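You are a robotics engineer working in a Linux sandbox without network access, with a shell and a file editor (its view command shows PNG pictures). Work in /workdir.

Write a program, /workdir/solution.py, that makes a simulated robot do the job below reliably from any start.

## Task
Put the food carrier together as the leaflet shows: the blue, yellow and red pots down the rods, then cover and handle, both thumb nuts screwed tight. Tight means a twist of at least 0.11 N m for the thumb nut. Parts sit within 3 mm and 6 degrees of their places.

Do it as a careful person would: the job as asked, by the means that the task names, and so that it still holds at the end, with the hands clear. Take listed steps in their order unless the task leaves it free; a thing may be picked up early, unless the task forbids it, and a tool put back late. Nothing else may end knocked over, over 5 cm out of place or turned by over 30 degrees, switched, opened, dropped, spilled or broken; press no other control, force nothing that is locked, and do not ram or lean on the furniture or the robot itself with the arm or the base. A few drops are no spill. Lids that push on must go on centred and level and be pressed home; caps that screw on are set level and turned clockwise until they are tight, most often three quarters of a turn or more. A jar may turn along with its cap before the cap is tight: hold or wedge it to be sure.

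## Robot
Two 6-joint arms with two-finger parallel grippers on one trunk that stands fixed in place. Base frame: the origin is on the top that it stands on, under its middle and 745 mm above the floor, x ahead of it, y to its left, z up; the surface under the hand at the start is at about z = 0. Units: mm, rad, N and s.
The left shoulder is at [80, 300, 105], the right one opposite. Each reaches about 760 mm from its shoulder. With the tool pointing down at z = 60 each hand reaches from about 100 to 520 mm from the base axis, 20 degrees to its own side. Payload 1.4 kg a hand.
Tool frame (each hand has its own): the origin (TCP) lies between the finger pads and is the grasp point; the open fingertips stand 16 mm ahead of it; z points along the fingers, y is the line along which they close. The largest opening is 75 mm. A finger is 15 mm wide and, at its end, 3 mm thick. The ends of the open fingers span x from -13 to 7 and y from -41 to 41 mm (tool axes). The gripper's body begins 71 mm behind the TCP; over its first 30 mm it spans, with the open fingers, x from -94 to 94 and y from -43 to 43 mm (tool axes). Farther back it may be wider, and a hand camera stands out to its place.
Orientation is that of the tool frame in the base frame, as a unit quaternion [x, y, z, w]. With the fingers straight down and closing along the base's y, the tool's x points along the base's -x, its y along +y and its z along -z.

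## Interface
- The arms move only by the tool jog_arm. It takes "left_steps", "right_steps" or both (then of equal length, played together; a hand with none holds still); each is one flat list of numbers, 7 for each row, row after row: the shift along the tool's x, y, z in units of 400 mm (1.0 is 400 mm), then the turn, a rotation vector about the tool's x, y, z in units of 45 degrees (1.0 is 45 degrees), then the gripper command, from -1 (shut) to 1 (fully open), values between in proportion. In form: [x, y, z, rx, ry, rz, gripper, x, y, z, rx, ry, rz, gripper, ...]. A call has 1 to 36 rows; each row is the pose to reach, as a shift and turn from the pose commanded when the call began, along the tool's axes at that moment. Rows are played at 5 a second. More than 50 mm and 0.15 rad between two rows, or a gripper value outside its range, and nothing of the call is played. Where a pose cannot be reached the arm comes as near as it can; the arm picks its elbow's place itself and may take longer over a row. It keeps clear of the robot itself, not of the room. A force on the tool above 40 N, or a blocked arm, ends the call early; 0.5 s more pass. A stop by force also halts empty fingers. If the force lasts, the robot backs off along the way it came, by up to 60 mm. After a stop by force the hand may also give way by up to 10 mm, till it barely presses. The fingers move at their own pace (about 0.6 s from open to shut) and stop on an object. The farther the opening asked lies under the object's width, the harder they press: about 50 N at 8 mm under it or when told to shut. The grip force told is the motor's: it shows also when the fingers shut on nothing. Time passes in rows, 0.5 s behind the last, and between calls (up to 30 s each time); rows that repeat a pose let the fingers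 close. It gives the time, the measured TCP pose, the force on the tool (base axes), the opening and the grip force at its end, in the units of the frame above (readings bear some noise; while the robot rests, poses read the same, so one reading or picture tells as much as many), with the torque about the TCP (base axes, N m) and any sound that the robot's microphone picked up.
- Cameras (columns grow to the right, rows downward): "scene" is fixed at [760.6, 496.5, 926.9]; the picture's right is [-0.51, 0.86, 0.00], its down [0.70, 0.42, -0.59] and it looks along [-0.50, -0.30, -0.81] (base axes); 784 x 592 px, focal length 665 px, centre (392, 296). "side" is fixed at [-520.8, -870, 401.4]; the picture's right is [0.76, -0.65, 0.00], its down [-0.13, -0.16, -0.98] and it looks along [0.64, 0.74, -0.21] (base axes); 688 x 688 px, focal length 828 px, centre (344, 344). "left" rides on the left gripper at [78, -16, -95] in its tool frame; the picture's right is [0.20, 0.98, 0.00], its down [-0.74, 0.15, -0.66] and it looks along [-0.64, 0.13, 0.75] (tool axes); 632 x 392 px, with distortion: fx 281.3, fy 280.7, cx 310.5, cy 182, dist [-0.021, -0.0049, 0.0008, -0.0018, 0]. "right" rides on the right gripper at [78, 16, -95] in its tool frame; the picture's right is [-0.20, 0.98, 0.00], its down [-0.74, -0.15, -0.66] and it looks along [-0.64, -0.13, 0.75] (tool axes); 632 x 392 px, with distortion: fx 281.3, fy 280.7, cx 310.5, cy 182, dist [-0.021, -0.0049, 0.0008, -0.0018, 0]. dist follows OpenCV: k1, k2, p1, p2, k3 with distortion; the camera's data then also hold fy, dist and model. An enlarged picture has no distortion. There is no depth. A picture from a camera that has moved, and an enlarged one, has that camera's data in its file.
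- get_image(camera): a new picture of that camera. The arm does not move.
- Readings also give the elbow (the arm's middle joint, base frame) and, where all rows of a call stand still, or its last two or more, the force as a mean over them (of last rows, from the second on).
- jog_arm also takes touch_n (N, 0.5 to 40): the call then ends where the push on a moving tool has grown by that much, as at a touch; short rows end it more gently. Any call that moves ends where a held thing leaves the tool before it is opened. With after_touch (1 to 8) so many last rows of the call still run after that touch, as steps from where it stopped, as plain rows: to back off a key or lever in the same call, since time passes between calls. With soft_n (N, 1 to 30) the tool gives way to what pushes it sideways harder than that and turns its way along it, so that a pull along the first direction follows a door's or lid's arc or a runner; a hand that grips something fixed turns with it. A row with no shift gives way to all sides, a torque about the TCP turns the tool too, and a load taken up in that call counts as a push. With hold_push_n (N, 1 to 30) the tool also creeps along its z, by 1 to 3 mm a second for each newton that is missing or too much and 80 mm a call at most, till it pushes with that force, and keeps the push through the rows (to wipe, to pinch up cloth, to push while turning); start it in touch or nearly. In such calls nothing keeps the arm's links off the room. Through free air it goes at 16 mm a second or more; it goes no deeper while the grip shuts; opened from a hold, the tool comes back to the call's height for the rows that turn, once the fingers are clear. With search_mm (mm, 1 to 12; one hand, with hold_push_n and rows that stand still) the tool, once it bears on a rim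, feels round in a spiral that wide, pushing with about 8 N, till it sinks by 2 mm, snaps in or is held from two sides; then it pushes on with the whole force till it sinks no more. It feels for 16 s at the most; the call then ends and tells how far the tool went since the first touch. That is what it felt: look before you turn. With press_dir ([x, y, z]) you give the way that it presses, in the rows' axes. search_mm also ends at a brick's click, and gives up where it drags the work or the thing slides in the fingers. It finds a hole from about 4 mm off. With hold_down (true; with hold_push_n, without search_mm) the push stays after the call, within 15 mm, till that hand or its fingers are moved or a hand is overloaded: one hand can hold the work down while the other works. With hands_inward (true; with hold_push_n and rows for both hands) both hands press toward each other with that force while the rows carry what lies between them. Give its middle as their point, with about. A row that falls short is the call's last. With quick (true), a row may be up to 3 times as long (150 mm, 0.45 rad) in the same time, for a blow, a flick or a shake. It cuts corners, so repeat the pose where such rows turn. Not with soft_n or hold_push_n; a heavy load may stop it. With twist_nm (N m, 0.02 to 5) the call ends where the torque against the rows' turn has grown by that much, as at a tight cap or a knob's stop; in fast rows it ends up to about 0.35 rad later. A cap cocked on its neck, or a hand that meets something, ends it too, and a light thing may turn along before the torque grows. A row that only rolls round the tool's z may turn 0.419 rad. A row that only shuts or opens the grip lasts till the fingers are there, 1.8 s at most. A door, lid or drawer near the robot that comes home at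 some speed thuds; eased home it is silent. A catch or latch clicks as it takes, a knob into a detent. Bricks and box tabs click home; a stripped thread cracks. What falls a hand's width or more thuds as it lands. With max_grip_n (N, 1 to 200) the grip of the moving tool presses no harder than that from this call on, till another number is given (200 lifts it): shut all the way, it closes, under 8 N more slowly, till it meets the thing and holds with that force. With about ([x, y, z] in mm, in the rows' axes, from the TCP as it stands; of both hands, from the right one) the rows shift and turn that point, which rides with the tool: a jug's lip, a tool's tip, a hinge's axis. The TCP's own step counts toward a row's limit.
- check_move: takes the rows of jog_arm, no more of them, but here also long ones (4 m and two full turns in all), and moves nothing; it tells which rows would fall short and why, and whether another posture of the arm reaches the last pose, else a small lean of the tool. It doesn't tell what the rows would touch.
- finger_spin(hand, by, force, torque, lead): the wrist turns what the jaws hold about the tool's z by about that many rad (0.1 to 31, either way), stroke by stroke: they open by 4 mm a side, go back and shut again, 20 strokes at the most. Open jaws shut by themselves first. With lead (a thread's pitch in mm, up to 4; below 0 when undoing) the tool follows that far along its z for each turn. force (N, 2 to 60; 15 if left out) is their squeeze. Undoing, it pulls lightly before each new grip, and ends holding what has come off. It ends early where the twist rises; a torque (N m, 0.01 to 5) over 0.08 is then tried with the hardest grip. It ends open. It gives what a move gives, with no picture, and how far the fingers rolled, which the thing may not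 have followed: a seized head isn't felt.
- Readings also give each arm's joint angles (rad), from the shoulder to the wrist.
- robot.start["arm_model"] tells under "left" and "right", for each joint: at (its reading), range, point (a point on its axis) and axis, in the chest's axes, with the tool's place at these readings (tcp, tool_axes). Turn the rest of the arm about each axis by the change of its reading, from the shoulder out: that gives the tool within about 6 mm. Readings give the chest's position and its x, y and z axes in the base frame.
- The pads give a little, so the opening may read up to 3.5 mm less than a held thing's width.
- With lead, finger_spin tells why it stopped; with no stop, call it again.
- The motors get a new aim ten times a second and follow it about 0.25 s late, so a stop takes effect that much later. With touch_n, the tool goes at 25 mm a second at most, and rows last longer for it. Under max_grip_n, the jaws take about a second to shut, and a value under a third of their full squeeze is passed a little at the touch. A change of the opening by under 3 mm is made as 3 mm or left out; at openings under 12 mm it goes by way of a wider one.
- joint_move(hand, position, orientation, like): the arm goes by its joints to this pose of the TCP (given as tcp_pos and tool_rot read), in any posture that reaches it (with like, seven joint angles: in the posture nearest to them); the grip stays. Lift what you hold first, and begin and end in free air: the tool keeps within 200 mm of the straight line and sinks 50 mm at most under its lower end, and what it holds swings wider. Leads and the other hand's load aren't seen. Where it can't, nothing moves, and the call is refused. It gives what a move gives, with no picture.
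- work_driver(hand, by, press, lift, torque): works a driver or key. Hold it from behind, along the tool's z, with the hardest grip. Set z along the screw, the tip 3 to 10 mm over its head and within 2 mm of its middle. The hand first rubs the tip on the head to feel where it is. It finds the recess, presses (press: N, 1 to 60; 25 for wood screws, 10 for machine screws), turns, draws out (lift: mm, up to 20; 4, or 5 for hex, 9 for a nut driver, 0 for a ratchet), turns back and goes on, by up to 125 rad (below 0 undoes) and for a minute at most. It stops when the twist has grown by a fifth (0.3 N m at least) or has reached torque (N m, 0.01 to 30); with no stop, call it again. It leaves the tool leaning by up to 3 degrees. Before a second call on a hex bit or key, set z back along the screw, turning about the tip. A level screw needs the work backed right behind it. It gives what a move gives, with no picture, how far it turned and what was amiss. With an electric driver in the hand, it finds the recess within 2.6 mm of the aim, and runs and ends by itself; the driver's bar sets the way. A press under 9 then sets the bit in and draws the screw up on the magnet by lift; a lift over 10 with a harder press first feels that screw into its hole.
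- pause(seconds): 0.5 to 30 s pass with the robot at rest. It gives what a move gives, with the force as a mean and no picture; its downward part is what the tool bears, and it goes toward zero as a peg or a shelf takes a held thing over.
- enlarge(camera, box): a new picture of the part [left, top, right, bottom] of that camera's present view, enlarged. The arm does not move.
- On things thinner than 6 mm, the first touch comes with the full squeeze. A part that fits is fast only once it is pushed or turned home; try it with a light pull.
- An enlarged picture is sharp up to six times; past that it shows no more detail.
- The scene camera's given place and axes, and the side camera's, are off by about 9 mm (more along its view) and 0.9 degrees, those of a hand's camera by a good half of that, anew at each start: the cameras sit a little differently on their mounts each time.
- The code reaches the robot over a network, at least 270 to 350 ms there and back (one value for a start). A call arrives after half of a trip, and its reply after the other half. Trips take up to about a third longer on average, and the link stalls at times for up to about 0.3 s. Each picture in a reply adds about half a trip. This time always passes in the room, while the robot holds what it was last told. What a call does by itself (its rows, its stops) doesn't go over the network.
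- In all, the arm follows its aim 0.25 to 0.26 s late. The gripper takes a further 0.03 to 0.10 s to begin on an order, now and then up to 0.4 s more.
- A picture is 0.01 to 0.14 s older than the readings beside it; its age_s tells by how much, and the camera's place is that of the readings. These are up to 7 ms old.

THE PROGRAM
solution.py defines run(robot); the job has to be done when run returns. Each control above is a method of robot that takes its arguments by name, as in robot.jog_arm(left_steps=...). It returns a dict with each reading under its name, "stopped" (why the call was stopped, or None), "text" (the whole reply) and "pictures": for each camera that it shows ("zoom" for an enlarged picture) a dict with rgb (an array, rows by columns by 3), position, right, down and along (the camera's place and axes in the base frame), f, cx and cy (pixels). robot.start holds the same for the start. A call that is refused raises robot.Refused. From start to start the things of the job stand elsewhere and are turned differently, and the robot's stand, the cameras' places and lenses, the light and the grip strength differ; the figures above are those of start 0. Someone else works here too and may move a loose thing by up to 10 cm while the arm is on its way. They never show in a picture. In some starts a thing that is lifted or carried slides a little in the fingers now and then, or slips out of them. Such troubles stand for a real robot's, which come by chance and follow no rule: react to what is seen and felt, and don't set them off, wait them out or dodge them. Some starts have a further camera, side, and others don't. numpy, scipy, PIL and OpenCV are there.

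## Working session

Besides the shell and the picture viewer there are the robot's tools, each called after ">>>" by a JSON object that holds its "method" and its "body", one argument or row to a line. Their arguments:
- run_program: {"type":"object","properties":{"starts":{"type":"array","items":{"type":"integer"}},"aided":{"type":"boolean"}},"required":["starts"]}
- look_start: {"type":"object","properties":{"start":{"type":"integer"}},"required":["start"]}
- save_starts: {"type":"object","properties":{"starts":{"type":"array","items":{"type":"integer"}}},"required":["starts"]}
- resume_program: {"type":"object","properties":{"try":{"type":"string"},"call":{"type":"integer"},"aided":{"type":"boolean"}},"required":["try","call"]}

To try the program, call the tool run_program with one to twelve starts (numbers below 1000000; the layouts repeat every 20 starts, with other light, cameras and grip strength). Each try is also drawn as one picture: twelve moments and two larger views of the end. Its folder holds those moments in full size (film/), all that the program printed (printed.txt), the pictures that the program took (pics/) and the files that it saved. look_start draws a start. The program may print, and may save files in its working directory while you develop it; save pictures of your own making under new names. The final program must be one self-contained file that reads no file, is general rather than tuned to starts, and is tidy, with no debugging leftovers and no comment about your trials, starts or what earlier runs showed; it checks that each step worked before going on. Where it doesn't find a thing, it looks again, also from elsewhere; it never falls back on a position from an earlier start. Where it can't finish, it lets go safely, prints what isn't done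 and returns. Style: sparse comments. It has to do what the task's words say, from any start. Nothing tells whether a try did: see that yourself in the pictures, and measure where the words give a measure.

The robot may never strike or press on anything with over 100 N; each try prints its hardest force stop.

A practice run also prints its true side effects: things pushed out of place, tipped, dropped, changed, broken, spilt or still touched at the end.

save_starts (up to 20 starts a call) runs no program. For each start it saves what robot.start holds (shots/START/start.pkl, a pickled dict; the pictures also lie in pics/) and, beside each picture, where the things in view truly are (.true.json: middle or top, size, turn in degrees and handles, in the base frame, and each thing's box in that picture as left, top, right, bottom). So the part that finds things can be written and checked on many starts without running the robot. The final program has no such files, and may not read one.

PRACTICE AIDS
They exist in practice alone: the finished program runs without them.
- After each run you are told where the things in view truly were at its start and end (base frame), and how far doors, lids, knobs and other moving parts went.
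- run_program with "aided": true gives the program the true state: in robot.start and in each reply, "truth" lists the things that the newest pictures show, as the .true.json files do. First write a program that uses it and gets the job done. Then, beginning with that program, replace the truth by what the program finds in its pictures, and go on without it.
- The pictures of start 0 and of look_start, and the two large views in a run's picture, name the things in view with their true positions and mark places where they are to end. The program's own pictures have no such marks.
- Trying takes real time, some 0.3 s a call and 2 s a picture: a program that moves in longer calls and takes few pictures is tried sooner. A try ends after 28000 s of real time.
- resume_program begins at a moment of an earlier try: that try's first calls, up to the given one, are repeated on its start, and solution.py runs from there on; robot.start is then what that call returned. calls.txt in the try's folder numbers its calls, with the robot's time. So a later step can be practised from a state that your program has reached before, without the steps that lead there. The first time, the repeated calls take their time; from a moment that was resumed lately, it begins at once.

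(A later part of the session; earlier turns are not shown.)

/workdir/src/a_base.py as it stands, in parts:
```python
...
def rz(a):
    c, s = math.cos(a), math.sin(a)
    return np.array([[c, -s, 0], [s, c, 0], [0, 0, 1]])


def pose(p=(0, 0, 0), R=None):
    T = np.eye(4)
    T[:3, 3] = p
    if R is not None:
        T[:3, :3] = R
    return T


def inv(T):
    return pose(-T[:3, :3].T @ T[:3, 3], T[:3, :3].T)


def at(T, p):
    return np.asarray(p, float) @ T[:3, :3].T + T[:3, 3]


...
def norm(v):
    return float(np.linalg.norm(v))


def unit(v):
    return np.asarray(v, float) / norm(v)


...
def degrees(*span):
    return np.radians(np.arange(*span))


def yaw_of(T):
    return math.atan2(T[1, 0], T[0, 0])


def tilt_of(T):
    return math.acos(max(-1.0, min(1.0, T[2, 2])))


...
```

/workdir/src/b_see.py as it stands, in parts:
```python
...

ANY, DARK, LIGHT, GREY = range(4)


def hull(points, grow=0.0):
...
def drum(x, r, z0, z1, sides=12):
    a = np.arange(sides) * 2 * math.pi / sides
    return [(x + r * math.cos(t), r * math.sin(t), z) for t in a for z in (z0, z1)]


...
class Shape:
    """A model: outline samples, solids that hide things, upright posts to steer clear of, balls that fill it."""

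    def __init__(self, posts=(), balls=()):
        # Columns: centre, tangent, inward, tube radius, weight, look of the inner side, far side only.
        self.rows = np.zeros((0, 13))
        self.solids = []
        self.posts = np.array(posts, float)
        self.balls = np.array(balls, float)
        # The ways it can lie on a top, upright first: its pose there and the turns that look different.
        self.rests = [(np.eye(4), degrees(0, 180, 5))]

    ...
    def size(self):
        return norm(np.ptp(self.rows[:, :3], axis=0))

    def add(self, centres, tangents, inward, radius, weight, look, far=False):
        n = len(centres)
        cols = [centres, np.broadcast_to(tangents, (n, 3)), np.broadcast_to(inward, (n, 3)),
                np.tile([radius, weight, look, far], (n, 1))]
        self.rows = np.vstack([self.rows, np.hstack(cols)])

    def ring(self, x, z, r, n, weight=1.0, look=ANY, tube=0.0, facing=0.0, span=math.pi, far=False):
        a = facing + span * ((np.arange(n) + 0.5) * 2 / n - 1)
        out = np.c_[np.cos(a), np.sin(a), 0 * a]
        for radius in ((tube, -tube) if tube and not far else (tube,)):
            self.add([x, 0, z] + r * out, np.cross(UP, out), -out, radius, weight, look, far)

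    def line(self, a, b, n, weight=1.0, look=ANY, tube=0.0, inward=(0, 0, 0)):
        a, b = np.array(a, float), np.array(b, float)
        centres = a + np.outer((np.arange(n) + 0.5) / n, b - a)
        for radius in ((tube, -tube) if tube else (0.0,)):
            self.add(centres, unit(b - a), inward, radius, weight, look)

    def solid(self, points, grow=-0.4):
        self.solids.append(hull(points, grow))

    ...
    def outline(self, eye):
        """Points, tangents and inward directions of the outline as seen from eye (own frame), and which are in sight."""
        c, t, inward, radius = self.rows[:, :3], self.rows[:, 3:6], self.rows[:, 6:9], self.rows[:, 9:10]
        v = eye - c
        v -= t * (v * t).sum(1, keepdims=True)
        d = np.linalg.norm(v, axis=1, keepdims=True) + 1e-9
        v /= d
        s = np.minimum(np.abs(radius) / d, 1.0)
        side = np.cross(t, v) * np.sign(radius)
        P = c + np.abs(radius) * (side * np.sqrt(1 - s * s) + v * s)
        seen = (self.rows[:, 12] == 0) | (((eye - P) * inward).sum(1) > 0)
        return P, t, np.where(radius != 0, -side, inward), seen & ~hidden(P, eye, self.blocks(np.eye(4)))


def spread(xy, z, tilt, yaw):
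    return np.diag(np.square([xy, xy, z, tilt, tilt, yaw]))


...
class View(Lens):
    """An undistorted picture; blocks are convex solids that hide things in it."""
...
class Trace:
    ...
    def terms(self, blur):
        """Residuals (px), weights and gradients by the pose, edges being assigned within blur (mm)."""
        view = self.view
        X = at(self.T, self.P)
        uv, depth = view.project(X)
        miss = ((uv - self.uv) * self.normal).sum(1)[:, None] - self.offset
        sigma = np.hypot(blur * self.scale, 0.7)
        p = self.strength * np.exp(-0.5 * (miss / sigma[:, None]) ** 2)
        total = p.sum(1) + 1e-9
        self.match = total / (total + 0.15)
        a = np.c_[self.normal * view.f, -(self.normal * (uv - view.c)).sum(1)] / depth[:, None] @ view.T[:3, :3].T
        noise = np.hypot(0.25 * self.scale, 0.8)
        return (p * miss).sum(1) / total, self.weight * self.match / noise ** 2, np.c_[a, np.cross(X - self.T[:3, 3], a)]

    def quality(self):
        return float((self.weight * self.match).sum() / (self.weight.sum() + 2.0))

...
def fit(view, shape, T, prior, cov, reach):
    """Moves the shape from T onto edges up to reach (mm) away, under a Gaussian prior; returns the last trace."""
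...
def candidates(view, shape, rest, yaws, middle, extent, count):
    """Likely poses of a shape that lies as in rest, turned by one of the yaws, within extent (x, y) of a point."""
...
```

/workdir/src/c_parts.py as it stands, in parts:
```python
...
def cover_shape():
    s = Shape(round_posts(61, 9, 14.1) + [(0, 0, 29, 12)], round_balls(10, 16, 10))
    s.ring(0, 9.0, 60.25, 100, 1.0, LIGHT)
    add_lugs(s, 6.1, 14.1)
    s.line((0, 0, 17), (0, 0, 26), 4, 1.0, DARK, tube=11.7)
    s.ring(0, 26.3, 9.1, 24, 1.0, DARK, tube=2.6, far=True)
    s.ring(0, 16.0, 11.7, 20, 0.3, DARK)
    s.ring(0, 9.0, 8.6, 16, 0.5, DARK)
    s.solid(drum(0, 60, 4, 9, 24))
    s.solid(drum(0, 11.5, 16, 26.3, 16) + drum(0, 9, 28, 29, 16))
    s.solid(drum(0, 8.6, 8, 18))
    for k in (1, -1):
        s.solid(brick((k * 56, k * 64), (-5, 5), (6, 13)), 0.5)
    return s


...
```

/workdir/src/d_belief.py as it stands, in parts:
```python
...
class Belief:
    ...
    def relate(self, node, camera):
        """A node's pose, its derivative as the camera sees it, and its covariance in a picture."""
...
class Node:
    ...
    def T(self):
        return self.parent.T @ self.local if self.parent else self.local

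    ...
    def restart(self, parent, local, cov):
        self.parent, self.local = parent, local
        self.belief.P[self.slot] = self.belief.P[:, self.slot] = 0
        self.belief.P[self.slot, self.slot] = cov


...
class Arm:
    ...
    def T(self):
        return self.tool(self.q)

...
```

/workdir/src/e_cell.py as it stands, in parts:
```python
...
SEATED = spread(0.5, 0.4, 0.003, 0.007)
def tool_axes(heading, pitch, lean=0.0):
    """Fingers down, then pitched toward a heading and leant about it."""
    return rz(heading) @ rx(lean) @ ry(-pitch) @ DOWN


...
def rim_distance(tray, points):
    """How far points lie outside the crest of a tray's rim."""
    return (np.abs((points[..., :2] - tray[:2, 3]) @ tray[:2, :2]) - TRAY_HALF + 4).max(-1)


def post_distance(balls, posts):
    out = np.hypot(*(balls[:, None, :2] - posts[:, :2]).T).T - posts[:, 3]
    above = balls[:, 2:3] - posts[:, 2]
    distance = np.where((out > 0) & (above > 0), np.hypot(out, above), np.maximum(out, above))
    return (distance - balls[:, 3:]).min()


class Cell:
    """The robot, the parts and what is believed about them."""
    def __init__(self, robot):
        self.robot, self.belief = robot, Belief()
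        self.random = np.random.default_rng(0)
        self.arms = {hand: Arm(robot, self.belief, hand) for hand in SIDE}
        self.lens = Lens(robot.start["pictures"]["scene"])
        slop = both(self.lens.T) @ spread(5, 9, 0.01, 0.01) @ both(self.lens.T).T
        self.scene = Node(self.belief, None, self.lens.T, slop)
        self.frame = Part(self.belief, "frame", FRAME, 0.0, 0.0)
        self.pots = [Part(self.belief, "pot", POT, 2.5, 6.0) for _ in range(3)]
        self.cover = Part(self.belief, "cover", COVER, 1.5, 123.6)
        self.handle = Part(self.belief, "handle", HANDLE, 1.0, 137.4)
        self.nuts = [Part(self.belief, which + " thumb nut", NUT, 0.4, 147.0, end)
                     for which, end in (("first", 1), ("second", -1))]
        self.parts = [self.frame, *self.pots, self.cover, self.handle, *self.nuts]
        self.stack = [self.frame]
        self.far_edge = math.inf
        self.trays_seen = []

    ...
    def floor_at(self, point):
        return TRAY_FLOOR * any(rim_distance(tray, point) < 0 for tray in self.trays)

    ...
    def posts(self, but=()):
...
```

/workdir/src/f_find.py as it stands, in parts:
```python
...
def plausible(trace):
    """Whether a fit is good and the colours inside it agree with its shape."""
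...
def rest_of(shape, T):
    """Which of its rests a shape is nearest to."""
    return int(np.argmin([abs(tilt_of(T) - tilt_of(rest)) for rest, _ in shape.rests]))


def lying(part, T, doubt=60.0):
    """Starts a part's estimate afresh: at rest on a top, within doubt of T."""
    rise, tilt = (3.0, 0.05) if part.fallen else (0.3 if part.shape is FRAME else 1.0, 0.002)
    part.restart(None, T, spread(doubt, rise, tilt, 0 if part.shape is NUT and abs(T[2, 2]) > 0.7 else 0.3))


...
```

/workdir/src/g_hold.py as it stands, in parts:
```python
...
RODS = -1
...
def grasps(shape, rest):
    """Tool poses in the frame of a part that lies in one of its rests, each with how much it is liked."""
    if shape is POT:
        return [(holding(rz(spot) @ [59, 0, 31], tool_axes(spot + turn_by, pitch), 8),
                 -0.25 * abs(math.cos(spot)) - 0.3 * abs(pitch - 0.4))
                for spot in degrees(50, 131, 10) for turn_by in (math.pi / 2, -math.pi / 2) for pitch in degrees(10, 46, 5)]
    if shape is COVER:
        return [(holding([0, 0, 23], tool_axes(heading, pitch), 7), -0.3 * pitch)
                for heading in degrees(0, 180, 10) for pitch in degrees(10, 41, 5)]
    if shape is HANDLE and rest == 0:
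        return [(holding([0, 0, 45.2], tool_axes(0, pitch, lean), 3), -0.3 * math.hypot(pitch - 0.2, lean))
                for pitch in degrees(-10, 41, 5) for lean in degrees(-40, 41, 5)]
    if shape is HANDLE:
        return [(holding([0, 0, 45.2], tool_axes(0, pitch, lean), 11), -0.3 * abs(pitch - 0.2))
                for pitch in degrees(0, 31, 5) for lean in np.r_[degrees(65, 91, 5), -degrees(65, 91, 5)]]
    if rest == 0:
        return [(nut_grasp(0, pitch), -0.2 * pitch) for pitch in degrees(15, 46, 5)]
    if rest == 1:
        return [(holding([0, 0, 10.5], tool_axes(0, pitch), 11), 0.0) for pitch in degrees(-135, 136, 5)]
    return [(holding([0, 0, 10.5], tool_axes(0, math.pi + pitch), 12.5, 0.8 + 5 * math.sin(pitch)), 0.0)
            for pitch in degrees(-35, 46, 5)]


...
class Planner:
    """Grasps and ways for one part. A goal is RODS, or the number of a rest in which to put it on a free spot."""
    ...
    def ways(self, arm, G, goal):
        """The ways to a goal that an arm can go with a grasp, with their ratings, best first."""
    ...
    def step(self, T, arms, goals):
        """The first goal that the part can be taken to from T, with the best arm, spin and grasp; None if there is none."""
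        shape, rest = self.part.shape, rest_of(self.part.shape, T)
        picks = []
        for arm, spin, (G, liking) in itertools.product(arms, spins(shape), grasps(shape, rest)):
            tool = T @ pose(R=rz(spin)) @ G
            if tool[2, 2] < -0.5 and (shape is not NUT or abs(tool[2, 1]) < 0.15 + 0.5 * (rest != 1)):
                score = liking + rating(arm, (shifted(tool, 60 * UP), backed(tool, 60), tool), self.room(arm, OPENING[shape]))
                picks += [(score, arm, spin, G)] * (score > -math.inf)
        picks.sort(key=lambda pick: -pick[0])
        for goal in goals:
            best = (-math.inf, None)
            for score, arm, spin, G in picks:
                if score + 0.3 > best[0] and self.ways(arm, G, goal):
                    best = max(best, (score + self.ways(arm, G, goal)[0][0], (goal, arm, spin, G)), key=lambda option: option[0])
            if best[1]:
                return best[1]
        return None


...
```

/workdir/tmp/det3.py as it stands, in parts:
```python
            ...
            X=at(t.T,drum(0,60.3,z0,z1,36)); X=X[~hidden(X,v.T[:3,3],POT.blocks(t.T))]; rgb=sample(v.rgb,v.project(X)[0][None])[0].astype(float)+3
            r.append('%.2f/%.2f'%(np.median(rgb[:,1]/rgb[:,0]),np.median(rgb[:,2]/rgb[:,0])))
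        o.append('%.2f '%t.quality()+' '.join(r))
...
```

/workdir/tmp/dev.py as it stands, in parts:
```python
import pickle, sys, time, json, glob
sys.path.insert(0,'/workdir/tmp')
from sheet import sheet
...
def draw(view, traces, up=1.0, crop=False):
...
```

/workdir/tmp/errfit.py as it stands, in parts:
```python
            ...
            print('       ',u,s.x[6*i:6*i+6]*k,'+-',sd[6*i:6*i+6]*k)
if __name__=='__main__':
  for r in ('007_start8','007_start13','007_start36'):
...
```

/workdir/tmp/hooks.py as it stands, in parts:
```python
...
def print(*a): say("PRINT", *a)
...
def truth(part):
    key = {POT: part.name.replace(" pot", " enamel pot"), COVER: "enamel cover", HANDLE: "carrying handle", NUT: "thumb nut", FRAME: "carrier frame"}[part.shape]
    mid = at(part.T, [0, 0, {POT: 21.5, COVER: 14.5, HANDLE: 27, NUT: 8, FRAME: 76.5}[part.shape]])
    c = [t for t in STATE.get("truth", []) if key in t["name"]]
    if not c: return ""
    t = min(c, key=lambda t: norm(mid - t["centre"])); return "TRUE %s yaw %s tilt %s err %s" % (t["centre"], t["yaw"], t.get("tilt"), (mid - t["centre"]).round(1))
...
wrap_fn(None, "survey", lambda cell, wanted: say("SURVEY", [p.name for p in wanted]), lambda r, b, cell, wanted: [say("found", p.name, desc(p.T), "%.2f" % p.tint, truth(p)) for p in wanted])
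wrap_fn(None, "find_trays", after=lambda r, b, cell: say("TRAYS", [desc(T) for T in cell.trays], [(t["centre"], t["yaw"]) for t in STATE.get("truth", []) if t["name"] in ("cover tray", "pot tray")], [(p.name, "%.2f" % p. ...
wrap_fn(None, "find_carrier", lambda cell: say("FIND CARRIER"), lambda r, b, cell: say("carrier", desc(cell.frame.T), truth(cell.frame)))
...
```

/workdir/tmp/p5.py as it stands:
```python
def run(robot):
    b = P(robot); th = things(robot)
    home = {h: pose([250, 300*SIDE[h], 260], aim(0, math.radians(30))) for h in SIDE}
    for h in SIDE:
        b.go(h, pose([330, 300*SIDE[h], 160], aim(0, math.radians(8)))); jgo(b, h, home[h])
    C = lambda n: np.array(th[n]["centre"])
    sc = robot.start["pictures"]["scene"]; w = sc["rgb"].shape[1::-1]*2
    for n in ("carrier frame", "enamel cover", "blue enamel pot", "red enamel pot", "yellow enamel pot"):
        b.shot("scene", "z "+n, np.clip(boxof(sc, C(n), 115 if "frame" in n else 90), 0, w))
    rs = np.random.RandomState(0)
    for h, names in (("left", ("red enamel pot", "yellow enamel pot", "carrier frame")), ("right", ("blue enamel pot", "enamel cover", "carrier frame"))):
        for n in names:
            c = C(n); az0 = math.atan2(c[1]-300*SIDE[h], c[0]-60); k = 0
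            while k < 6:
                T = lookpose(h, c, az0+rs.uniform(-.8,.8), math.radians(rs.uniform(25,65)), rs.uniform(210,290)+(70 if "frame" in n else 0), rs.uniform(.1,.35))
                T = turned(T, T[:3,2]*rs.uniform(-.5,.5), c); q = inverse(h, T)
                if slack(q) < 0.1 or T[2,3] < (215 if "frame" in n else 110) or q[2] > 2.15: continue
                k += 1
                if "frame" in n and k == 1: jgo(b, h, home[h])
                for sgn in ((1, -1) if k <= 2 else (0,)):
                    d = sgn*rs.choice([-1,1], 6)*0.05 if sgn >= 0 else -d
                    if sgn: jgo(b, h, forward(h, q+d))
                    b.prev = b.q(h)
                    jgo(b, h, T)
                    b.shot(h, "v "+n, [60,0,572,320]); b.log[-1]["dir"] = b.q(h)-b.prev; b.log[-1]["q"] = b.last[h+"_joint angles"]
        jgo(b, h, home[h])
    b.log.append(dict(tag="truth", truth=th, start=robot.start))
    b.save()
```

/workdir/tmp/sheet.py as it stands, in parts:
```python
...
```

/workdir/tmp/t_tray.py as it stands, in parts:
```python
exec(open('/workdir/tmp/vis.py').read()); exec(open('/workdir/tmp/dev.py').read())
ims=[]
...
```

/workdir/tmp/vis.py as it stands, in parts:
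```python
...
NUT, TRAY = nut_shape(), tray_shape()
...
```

```bash
cd /workdir && cat > tmp/off.py <<'E'
import glob
exec("".join(open(f).read() for f in sorted(glob.glob('/workdir/src/*.py')))); exec(open('/workdir/tmp/dev.py').read())
class Fake:
    Refused=ValueError
    def __init__(s,n): s.start=pickle.load(open(f'/workdir/shots/{n}/start.pkl','rb'))
def truths(n):
    out={}
    for cam in ('scene','side','left','right'):
        try: tr=json.load(open(f'/workdir/shots/{n}/pics/000_{cam}.true.json'))
        except FileNotFoundError: continue
        for t in (tr if isinstance(tr,list) else tr['things']): out[t['name'],tuple(t['centre'])]=t
    return list(out.values())
def fake_cell(n, stacked=5):
    cell=Cell(Fake(n)); tr=truths(n)
    def get(name,z,k=0):
        t=[t for t in tr if t['name']==name][k]; return pose([*t['centre'][:2],z],rz(math.radians(t['yaw'])))
    cell.frame.local=get('carrier frame',0); cell.frame.known=True
    for k,(p,nm) in enumerate(zip([*cell.pots,cell.cover,cell.handle],['blue enamel pot','yellow enamel pot','red enamel pot','enamel cover','carrying handle'])):
        if k<3: p.seat=6+40*k
        p.known=True
        if k<stacked: p.restart(cell.frame,pose([0,0,p.seat]),SEATED); cell.stack.append(p)
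        else: p.local=get(nm,5)
    for k,p in enumerate(cell.nuts): p.local=pose(get('thumb nut',5,k)[:3,3]); p.known=True
    cell.trays_seen=[inv(cell.scene.T)@get(nm,0)@pose(R=rz(math.pi/2)) for nm in ('cover tray','pot tray')]
    cell.far_edge=495
    return cell
def loadview(path):
    pic=json.load(open(path.replace('.png','.json'))); pic['rgb']=cv2.imread(path)[:,:,::-1].copy(); return View(pic)
E
cat > tmp/t_flip.py <<'E'
exec(open('/workdir/tmp/off.py').read())
rng=np.random.default_rng(int(sys.argv[1]))
for trial in range(int(sys.argv[2])):
    n=int(rng.integers(20)); kind=sys.argv[3]
    try: cell=fake_cell(n, 5 if kind=='nut' else 4)
    except IndexError: continue
    part=cell.nuts[trial%2] if kind=='nut' else cell.handle; part.fallen=True
    while True:
        p=np.array([rng.uniform(250,470),rng.uniform(-280,150) if kind=='nut' else rng.uniform(150,550),0])
        if post_distance(np.r_[p,0][None],cell.posts([part]))>part.shape.size/2.4 and all(abs(rim_distance(t,p))>18 for t in cell.trays): break
    p[2]=cell.floor_at(p); r=int(rng.integers(1,len(part.shape.rests)))
    part.local=pose(p,rz(rng.uniform(0,6.28)))@part.shape.rests[r][0]
    t0=time.time(); log=[]
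    goals=range(RODS,len(part.shape.rests))
    for k in range(5):
        pl=Planner(cell,part); st=pl.step(part.T,cell.arms.values(),goals)
        if not st: log.append('NONE'); break
        goal,arm,spin,G=st; log.append((rest_of(part.shape,part.T),goal,arm.hand[0],round(math.degrees(math.atan2(-G[2,0],-G[2,2])))))
        if goal==RODS: break
        options=[(g,w) for g in goals[1:] for _,w in pl.ways(arm,G,g)[:12]]
        def landing(goal,way):
            rest=part.shape.rests[goal][0]; h=way[1]@inv(rest); return pose([*h[:2,3],cell.floor_at(h[:3,3])],rz(yaw_of(h)))@rest
        o=next((o for o in options if pl.step(landing(*o),cell.arms.values(),range(RODS,o[0]))),None)
        if o is None: log.append('nofollow'); o=options[0]
        part.local=landing(*o); log.append(tuple(int(x) for x in part.T[:2,3]))
    print(n,p.round(),log,'%.0fs'%(time.time()-t0),flush=True)
E
(python3 tmp/t_flip.py 0 22 nut > tmp/o1.txt 2>&1 &  python3 tmp/t_flip.py 1 14 handle > tmp/o2.txt 2>&1; wait); cat tmp/o1.txt tmp/o2.txt
```

```text
Traceback (most recent call last):
  File "/workdir/tmp/t_flip.py", line 16, in <module>
    pl=Planner(cell,part); st=pl.step(part.T,cell.arms.values(),goals)
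                              ~~~~~~~^^^^^^^^^^^^^^^^^^^^^^^^^^^^^^^^^
  File "<string>", line 1490, in step
TypeError: can't multiply sequence by non-int of type 'numpy.bool'
Traceback (most recent call last):
  File "/workdir/tmp/t_flip.py", line 16, in <module>
    pl=Planner(cell,part); st=pl.step(part.T,cell.arms.values(),goals)
                              ~~~~~~~^^^^^^^^^^^^^^^^^^^^^^^^^^^^^^^^^
  File "<string>", line 1490, in step
TypeError: can't multiply sequence by non-int of type 'numpy.bool'
```

```bash
cd /workdir && python3 - <<'E'
p='/workdir/src/g_hold.py'; s=open(p).read()
s=s.replace('''                picks += [(score, arm, spin, G)] * (score > -math.inf)
''','''                if score > -math.inf:
                    picks.append((score, arm, spin, G))
''')
open(p,'w').write(s)
E
export OMP_NUM_THREADS=1; (python3 tmp/t_flip.py 0 22 nut > tmp/o1.txt 2>&1 &  python3 tmp/t_flip.py 1 14 handle > tmp/o2.txt 2>&1; wait); cat tmp/o1.txt tmp/o2.txt; wc -l solution.py
```

```text
17 [ 309. -262.    5.] [(2, 1, 'r', 145), (266, -11), (1, -1, 'r', 90)] 1s
3 [451. -19.   0.] [(2, 1, 'r', 145), (266, -11), (1, -1, 'r', 90)] 1s
12 [456.  71.   0.] [(2, 1, 'l', 145), (260, 13), (1, -1, 'r', -55)] 1s
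7 [257.  34.   0.] [(2, 1, 'r', 145), (266, -11), (1, -1, 'r', 90)] 2s
1 [ 369. -151.    5.] [(2, 1, 'r', 145), (260, 46), (1, -1, 'r', 95)] 1s
8 [277.   8.   0.] [(1, -1, 'l', 70)] 0s
5 [466.  15.   0.] [(2, 2, 'r', -135), (260, 0), (2, 1, 'r', 150), (247, -3), (1, -1, 'r', 90)] 5s
16 [ 336. -222.    5.] [(2, 1, 'r', 145), (266, -11), (1, -1, 'r', 90)] 1s
16 [329. -34.   0.] [(2, 2, 'r', -175), (260, 0), (2, 1, 'r', 150), (247, -3), (1, -1, 'r', 95)] 6s
14 [ 324. -112.    5.] [(2, 1, 'r', 145), (266, -11), (1, -1, 'r', 90)] 2s
5 [ 387. -244.    5.] [(1, -1, 'r', 90)] 0s
8 [ 263. -135.    5.] [(2, 1, 'r', 145), (266, -11), (1, -1, 'r', 90)] 2s
17 [ 425. -181.    5.] [(1, -1, 'r', 95)] 0s
11 [ 294. -241.    5.] [(1, -1, 'r', -75)] 0s
17 [ 398. -194.    5.] [(1, -1, 'r', 90)] 0s
0 [273.  -9.   0.] [(1, -1, 'r', 90)] 0s
8 [344. -13.   0.] ['NONE'] 0s
12 [351.  46.   0.] [(2, 1, 'r', 145), (266, -11), (1, -1, 'r', 90)] 1s
8 [ 423. -102.    5.] [(2, 1, 'r', 145), (266, -11), (1, -1, 'r', 90)] 1s
14 [ 455. -231.    5.] [(2, 1, 'r', 145), (266, -11), (1, -1, 'r', 90)] 1s
19 [ 463. -274.    5.] [(2, 1, 'r', 150), (247, -3), (1, -1, 'r', 90)] 1s
1 [ 461. -216.    5.] [(2, 1, 'r', 145), (260, 46), (1, -1, 'l', -70)] 1s
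9 [459. 208.   0.] [(1, 0, 'l', 10), (200, 100), (0, -1, 'l', 25)] 1s
10 [416. 365.   5.] [(1, 0, 'l', 15), (400, 480), (0, -1, 'l', 30)] 0s
9 [317. 331.   5.] [(1, 0, 'l', 10), (200, 100), (0, -1, 'l', 25)] 1s
15 [339. 231.   0.] [(1, -1, 'l', 10)] 0s
0 [312. 344.   5.] [(1, 0, 'l', 10), (380, 480), (0, -1, 'l', 25)] 1s
15 [462. 440.   5.] [(1, -1, 'l', 15)] 0s
18 [285. 538.   5.] [(1, -1, 'l', 5)] 0s
5 [275. 399.   5.] [(1, 1, 'l', 5), (276, 433), (1, -1, 'l', 10)] 0s
7 [264. 407.   5.] [(1, 1, 'l', 0), (206, 13), (1, -1, 'r', 5)] 0s
12 [435. 354.   5.] [(1, 0, 'l', 15), (400, 480), (0, -1, 'l', 15)] 0s
19 [283. 478.   5.] [(1, 0, 'l', 0), (400, 480), (0, -1, 'l', 10)] 0s
15 [423. 227.   0.] [(1, 0, 'l', 15), (320, 380), (0, -1, 'l', 25)] 0s
7 [268. 492.   5.] [(1, 0, 'l', 10), (380, 500), (0, -1, 'l', 25)] 1s
3 [443. 339.   5.] [(1, 0, 'l', 0), (320, 420), (0, -1, 'l', 10)] 0s
1999 solution.py
```

```bash
cd /workdir && python3 - <<'E'
p='/workdir/src/g_hold.py'; s=open(p).read()
s=s.replace("tool_axes(0, pitch), 11), 0.0) for pitch","tool_axes(0, pitch), 11), -0.05 * abs(pitch - 0.8)) for pitch")
open(p,'w').write(s)
E
cat > tmp/t_rest.py <<'E'
exec(open('/workdir/tmp/off.py').read())
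cell=fake_cell(0); nut=cell.nuts[0]; nut.known=False; nut.fallen=True
ims=[]
for n,px in ((407,(315,245)),(508,(297,197))):
    v=loadview(f'/workdir/runs/020_start0/pics/{n}_zoom.png'); print(v.size)
    px=np.array(px)*v.size[0]/632
    d=v.T[:3,:3]@np.r_[(px-v.c)/v.f,1]; c=v.T[:3,3]+d*(13-v.T[2,3])/d[2]
    cell.scene.local=v.T
    for rest,yaws in NUT.rests:
        for T in candidates(v,NUT,rest,yaws,np.r_[c[:2],5],(35,35),2):
            lying(nut,T); t=fit(v,NUT,T,T,cell.belief.relate(nut,cell.scene)[2],4.0)
            print(n,rest_of(NUT,T),t.T[:3,3],'q %.2f'%t.quality(),plausible(t),'tilt %.0f'%math.degrees(tilt_of(t.T)))
            if t.quality()>.6: ims.append(cv2.resize(draw(v,[t],2,True),(300,300)))
cv2.imwrite('/workdir/tmp/a.png',np.hstack(ims)[:,:,::-1])
E
python3 tmp/t_rest.py
```

```text
[784 592]
407 0 [441.57 -89.76  16.9 ] q 0.63 True tilt 9
407 0 [430.31 -49.76  25.82] q 0.22 False tilt 0
407 1 [ 417.33 -135.9   -46.27] q 0.44 False tilt 91
407 1 [453.31 -93.42  25.6 ] q 0.26 False tilt 97
407 2 [440.79 -90.89  34.98] q 0.65 True tilt 177
407 2 [417.26 -70.13   8.8 ] q 0.22 False tilt 176
[632 389]
508 0 [424.81 -84.06  11.78] q 0.61 True tilt 2
508 0 [390.36 -60.64  46.51] q 0.23 False tilt 5
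508 1 [449.46 -37.99   1.54] q 0.34 False tilt 98
508 1 [423.04 -71.35  20.35] q 0.57 False tilt 88
508 2 [423.53 -84.42  31.41] q 0.63 True tilt 176
508 2 [394.96 -61.2   66.57] q 0.21 False tilt 177
```

View /workdir/tmp/a.png

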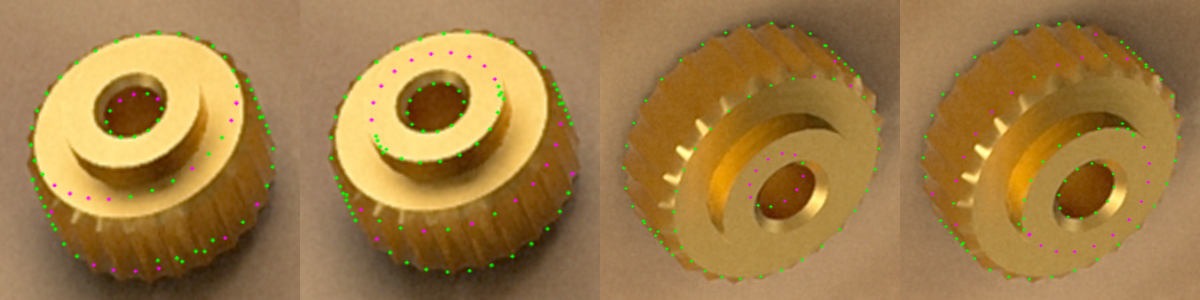

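```bash
cd /workdir && cat > tmp/nutset.py <<'E'
exec(open('/workdir/tmp/off.py').read())
out=[]
for run,lo,hi in (('023_start1',270,470),('023_start2',276,400),('023_start3',270,620),('020_start0',309,552)):
    for f in sorted(glob.glob(f'/workdir/runs/{run}/pics/*_zoom.png')):
        n=int(f.split('/')[-1].split('_')[0])
        if not lo<=n<=hi: continue
        v=loadview(f); im=cv2.GaussianBlur(v.rgb.astype(np.float32),(0,0),2)+3
        m=((im[...,2]/im[...,0]<0.33)&(im[...,1]/im[...,0]>0.45)&(im[...,0]>40)).astype('uint8')
        m=cv2.morphologyEx(m,cv2.MORPH_CLOSE,np.ones((15,15)))
        k,lab,st,cen=cv2.connectedComponentsWithStats(m)
        for s,c in zip(st[1:],cen[1:]):
            px=s[:2]+s[2:4]/2; d=v.T[:3,:3]@np.r_[(px-v.c)/v.f,1]
            if d[2]>-0.1: continue
            t=(13-v.T[2,3])/d[2]; size=s[2:4]*t/v.f[0]
            if 19<size.min() and size.max()<33 and s[2]>55 and s[4]>0.5*s[2]*s[3] and min(s[:2])>3: out.append((f,v.T[:3,3]+d*t,px,s[2:4].max()))
pickle.dump(out,open('/workdir/tmp/nutset.pkl','wb')); print(len(out))
ims=[]
for i,(f,c,px,w) in enumerate(out):
    im=cv2.getRectSubPix(cv2.imread(f),(int(w*1.3),)*2,tuple(map(float,px))); im=cv2.resize(im,(130,130),interpolation=cv2.INTER_AREA); cv2.putText(im,str(i),(2,12),0,.45,(0,255,0)); ims.append(im)
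ims=ims[:60]; ims+=[ims[0]*0]*(-len(ims)%12)
cv2.imwrite('/workdir/tmp/a.png',np.vstack([np.hstack(ims[k:k+12]) for k in range(0,len(ims),12)]))
E
python3 tmp/nutset.py
```

```text
57
```

View /workdir/tmp/a.png

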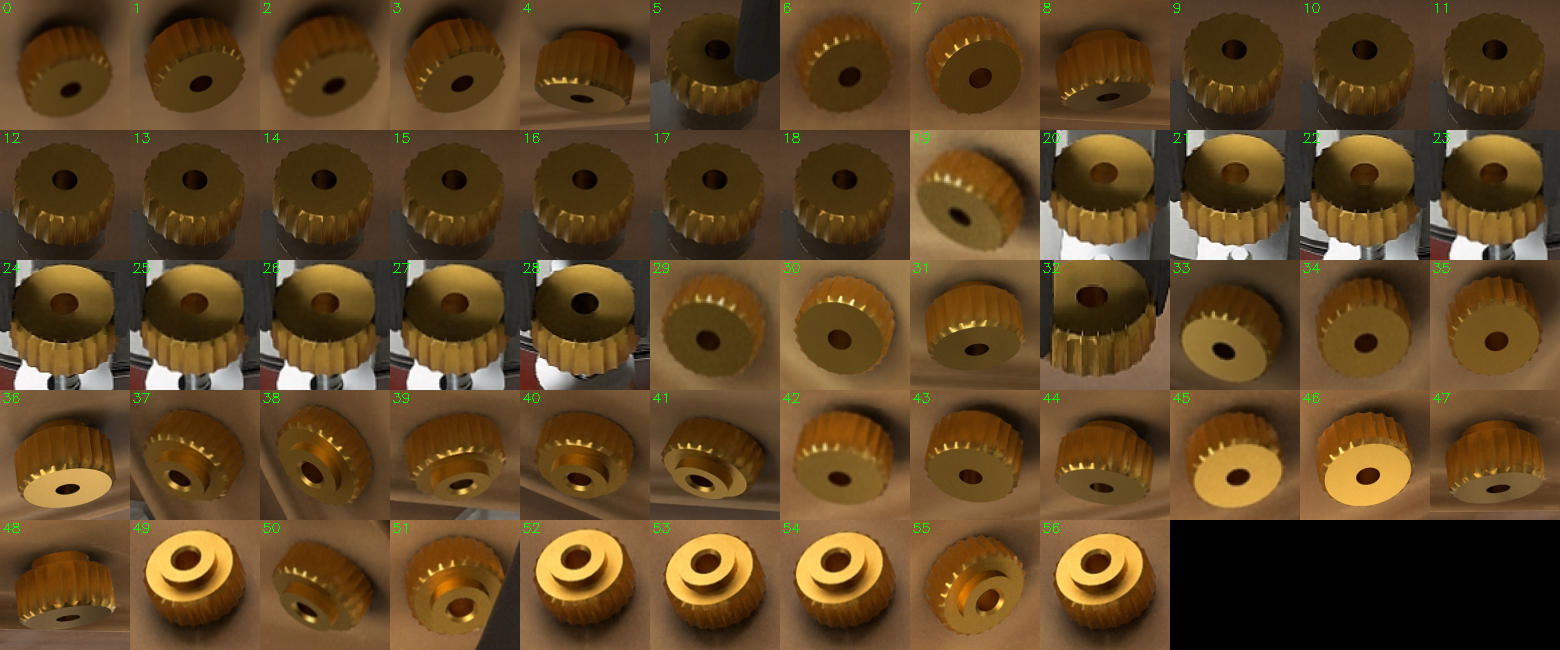

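```bash
cd /workdir && python3 - <<'E'
p='/workdir/src/b_see.py'; s=open(p).read()
s=s.replace('''    def __init__(self, posts=(), balls=()):
        # Columns: centre, tangent, inward, tube radius, weight, look of the inner side, far side only.
        self.rows = np.zeros((0, 13))
''','''    def __init__(self, posts=(), balls=(), rough=0.0):
        # Columns: centre, tangent, inward, tube radius, weight, look of the inner side, only on which side.
        self.rows = np.zeros((0, 13))
        self.rough = rough
''')
s=s.replace("ANY, DARK, LIGHT, GREY = range(4)\n","ANY, DARK, LIGHT, GREY = range(4)\nNEAR, FAR = -1, 1\n")
s=s.replace("weight, look, far=False):","weight, look, only=0):").replace("np.tile([radius, weight, look, far]","np.tile([radius, weight, look, only]")
s=s.replace("span=math.pi, far=False):","span=math.pi, only=0):").replace("if tube and not far else (tube,)):","if tube and not only else (tube,)):").replace("-out, radius, weight, look, far)","-out, radius, weight, look, only)")
s=s.replace("seen = (self.rows[:, 12] == 0) | (((eye - P) * inward).sum(1) > 0)","seen = self.rows[:, 12] * ((eye - P) * inward).sum(1) >= 0")
s=s.replace("sigma = np.hypot(blur * self.scale, 0.7)","sigma = np.hypot(math.hypot(blur, self.shape.rough) * self.scale, 0.7)")
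open(p,'w').write(s)
p='/workdir/src/c_parts.py'; s=open(p).read()
s=s.replace("far=True","only=FAR"); open(p,'w').write(s)
E
cat > tmp/t_nut.py <<'E'
exec(open('/workdir/tmp/off.py').read())
data=pickle.load(open('/workdir/tmp/nutset.pkl','rb'))
UPR=[0,1,2,3,4,6,7,8,19,29,30,31,33,34,35,36,42,43,44,45,46,47,48]; INV=[37,38,39,40,41,49,50,52,55]
views={i:loadview(data[i][0]) for i in UPR+INV}
def make(rs=12.9,rr=12.7,rho=1.0,rf=12.2,rough=0.25,rc=7.25,wc=1.5,wn=1.0,wh=1.5):
    s = Shape([(0, 0, 16, 13)], [(0, 0, 9, 14)], rough)
    s.ring(0,16,3.2,12,wh,DARK)
    for z,k in ((16,-1),(5,1)):
        s.ring(0,z+k*rho,rr-rho,30,1.0,tube=rho)
        s.ring(0,z,rf,24,wn,only=NEAR)
    s.line((0,0,6),(0,0,15),6,tube=rs)
    s.ring(0,0,rc,20,wc,only=NEAR); s.ring(0,5,rc,20,wc,only=NEAR)
    s.ring(0,0,4.1,12,1.0)
    s.line((0,0,.5),(0,0,4.5),3,1.0,tube=rc)
    s.solid(drum(0,rr+.1,6,15,24)+drum(0,rr-.8,5,16,24),-.2); s.solid(drum(0,rc,0,6,16),-.25)
    s.rests=NUT.rests
    return s
def best(v,s,c,r):
    rest,yaws=s.rests[r]; out=[]
    for T in candidates(v,s,rest,yaws,np.r_[c[:2],5],(20,20),1):
        out.append(fit(v,s,T,T,spread(60,6,.05,.3 if r==1 else 1e-3),4.0))
    return out[0]
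def score(s,show=False):
    rows=[]; ims=[]
    for i,v in views.items():
        true=0 if i in UPR else 2
        ts=[best(v,s,data[i][1],r) for r in ((0,1,2) if show else (0,2))]; t=ts[0 if true==0 else -1]
        dist=norm(v.T[:3,3]-t.T[:3,3]); dz=at(t.T,[0,0,8])[2]-13; ray=unit(t.T[:3,3]-v.T[:3,3])
        rows.append((true,t.quality(),max(x.quality() for x in ts if x is not t),100*dz/ray[2]/dist))
        if show: im=cv2.resize(draw(v,[t],2,True),(190,190),interpolation=cv2.INTER_AREA); cv2.putText(im,"%.2f/%.2f"%rows[-1][1:3],(2,12),0,.45,(255,255,0)); ims.append(im)
    R=np.array(rows); u,n=R[R[:,0]==0],R[R[:,0]==2]
    if show:
        ims=ims[::3][:7]+ims[-9:]; cv2.imwrite('/workdir/tmp/a.png',np.vstack([np.hstack(ims[:8]),np.hstack(ims[8:])])[:,:,::-1])
    return 'upright q %.2f min %.2f margin %.2f min %.2f depth%% %.1f | inverted q %.2f min %.2f margin %.2f min %.2f depth%% %.1f'%tuple(x for a in (u,n) for x in (a[:,1].mean(),a[:,1].min(),(a[:,1]-a[:,2]).mean(),(a[:,1]-a[:,2]).min(),np.median(a[:,3])))
if __name__=='__main__':
    print('old',score(NUT))
    print('base',score(make(),True))
    for k in (dict(rough=0),dict(rough=.4),dict(rr=12.5),dict(rr=13),dict(rs=13.1),dict(rf=12.0),dict(rf=12.5),dict(rho=.5),dict(rho=1.7),dict(rc=7.0),dict(rc=7.5),dict(wc=2.5),dict(wn=.4),dict(wh=2.5)): print(k,score(make(**k)),flush=True)
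E
python3 tmp/t_nut.py
```

```text
old upright q 0.79 min 0.74 margin 0.31 min 0.16 depth% -0.1 | inverted q 0.64 min 0.61 margin 0.01 min -0.03 depth% -0.8
base upright q 0.80 min 0.76 margin 0.22 min 0.12 depth% -1.8 | inverted q 0.76 min 0.72 margin 0.06 min 0.03 depth% -1.9
{'rough': 0} upright q 0.76 min 0.72 margin 0.32 min 0.18 depth% -1.9 | inverted q 0.69 min 0.66 margin 0.04 min -0.00 depth% -1.8
{'rough': 0.4} upright q 0.82 min 0.80 margin 0.31 min 0.21 depth% -1.5 | inverted q 0.81 min 0.78 margin 0.06 min 0.03 depth% -1.7
{'rr': 12.5} upright q 0.80 min 0.75 margin 0.32 min 0.21 depth% -2.1 | inverted q 0.77 min 0.74 margin 0.07 min 0.04 depth% -2.4
{'rr': 13} upright q 0.80 min 0.76 margin 0.33 min 0.23 depth% -0.9 | inverted q 0.76 min 0.74 margin 0.09 min 0.03 depth% -0.8
{'rs': 13.1} upright q 0.80 min 0.77 margin 0.31 min 0.21 depth% -1.4 | inverted q 0.77 min 0.74 margin 0.07 min 0.03 depth% -1.7
{'rf': 12.0} upright q 0.80 min 0.77 margin 0.33 min 0.22 depth% -2.0 | inverted q 0.77 min 0.75 margin 0.06 min 0.04 depth% -1.9
{'rf': 12.5} upright q 0.80 min 0.76 margin 0.30 min 0.21 depth% -1.3 | inverted q 0.76 min 0.74 margin 0.06 min 0.02 depth% -1.6
{'rho': 0.5} upright q 0.75 min 0.40 margin 0.25 min -0.05 depth% -1.0 | inverted q 0.72 min 0.48 margin 0.08 min -0.01 depth% -1.2
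{'rho': 1.7} upright q 0.79 min 0.75 margin 0.30 min 0.19 depth% -2.4 | inverted q 0.78 min 0.76 margin 0.08 min 0.03 depth% -2.8
{'rc': 7.0} upright q 0.80 min 0.77 margin 0.31 min 0.21 depth% -1.8 | inverted q 0.74 min 0.72 margin 0.04 min 0.01 depth% -1.8
{'rc': 7.5} upright q 0.80 min 0.75 margin 0.32 min 0.22 depth% -1.5 | inverted q 0.78 min 0.75 margin 0.08 min 0.04 depth% -1.7
{'wc': 2.5} upright q 0.80 min 0.77 margin 0.35 min 0.26 depth% -1.8 | inverted q 0.77 min 0.74 margin 0.07 min 0.02 depth% -1.9
{'wn': 0.4} upright q 0.80 min 0.76 margin 0.34 min 0.24 depth% -1.8 | inverted q 0.77 min 0.74 margin 0.07 min 0.03 depth% -1.8
{'wh': 2.5} upright q 0.81 min 0.76 margin 0.32 min 0.20 depth% -1.7 | inverted q 0.76 min 0.72 margin 0.07 min 0.05 depth% -1.9
```

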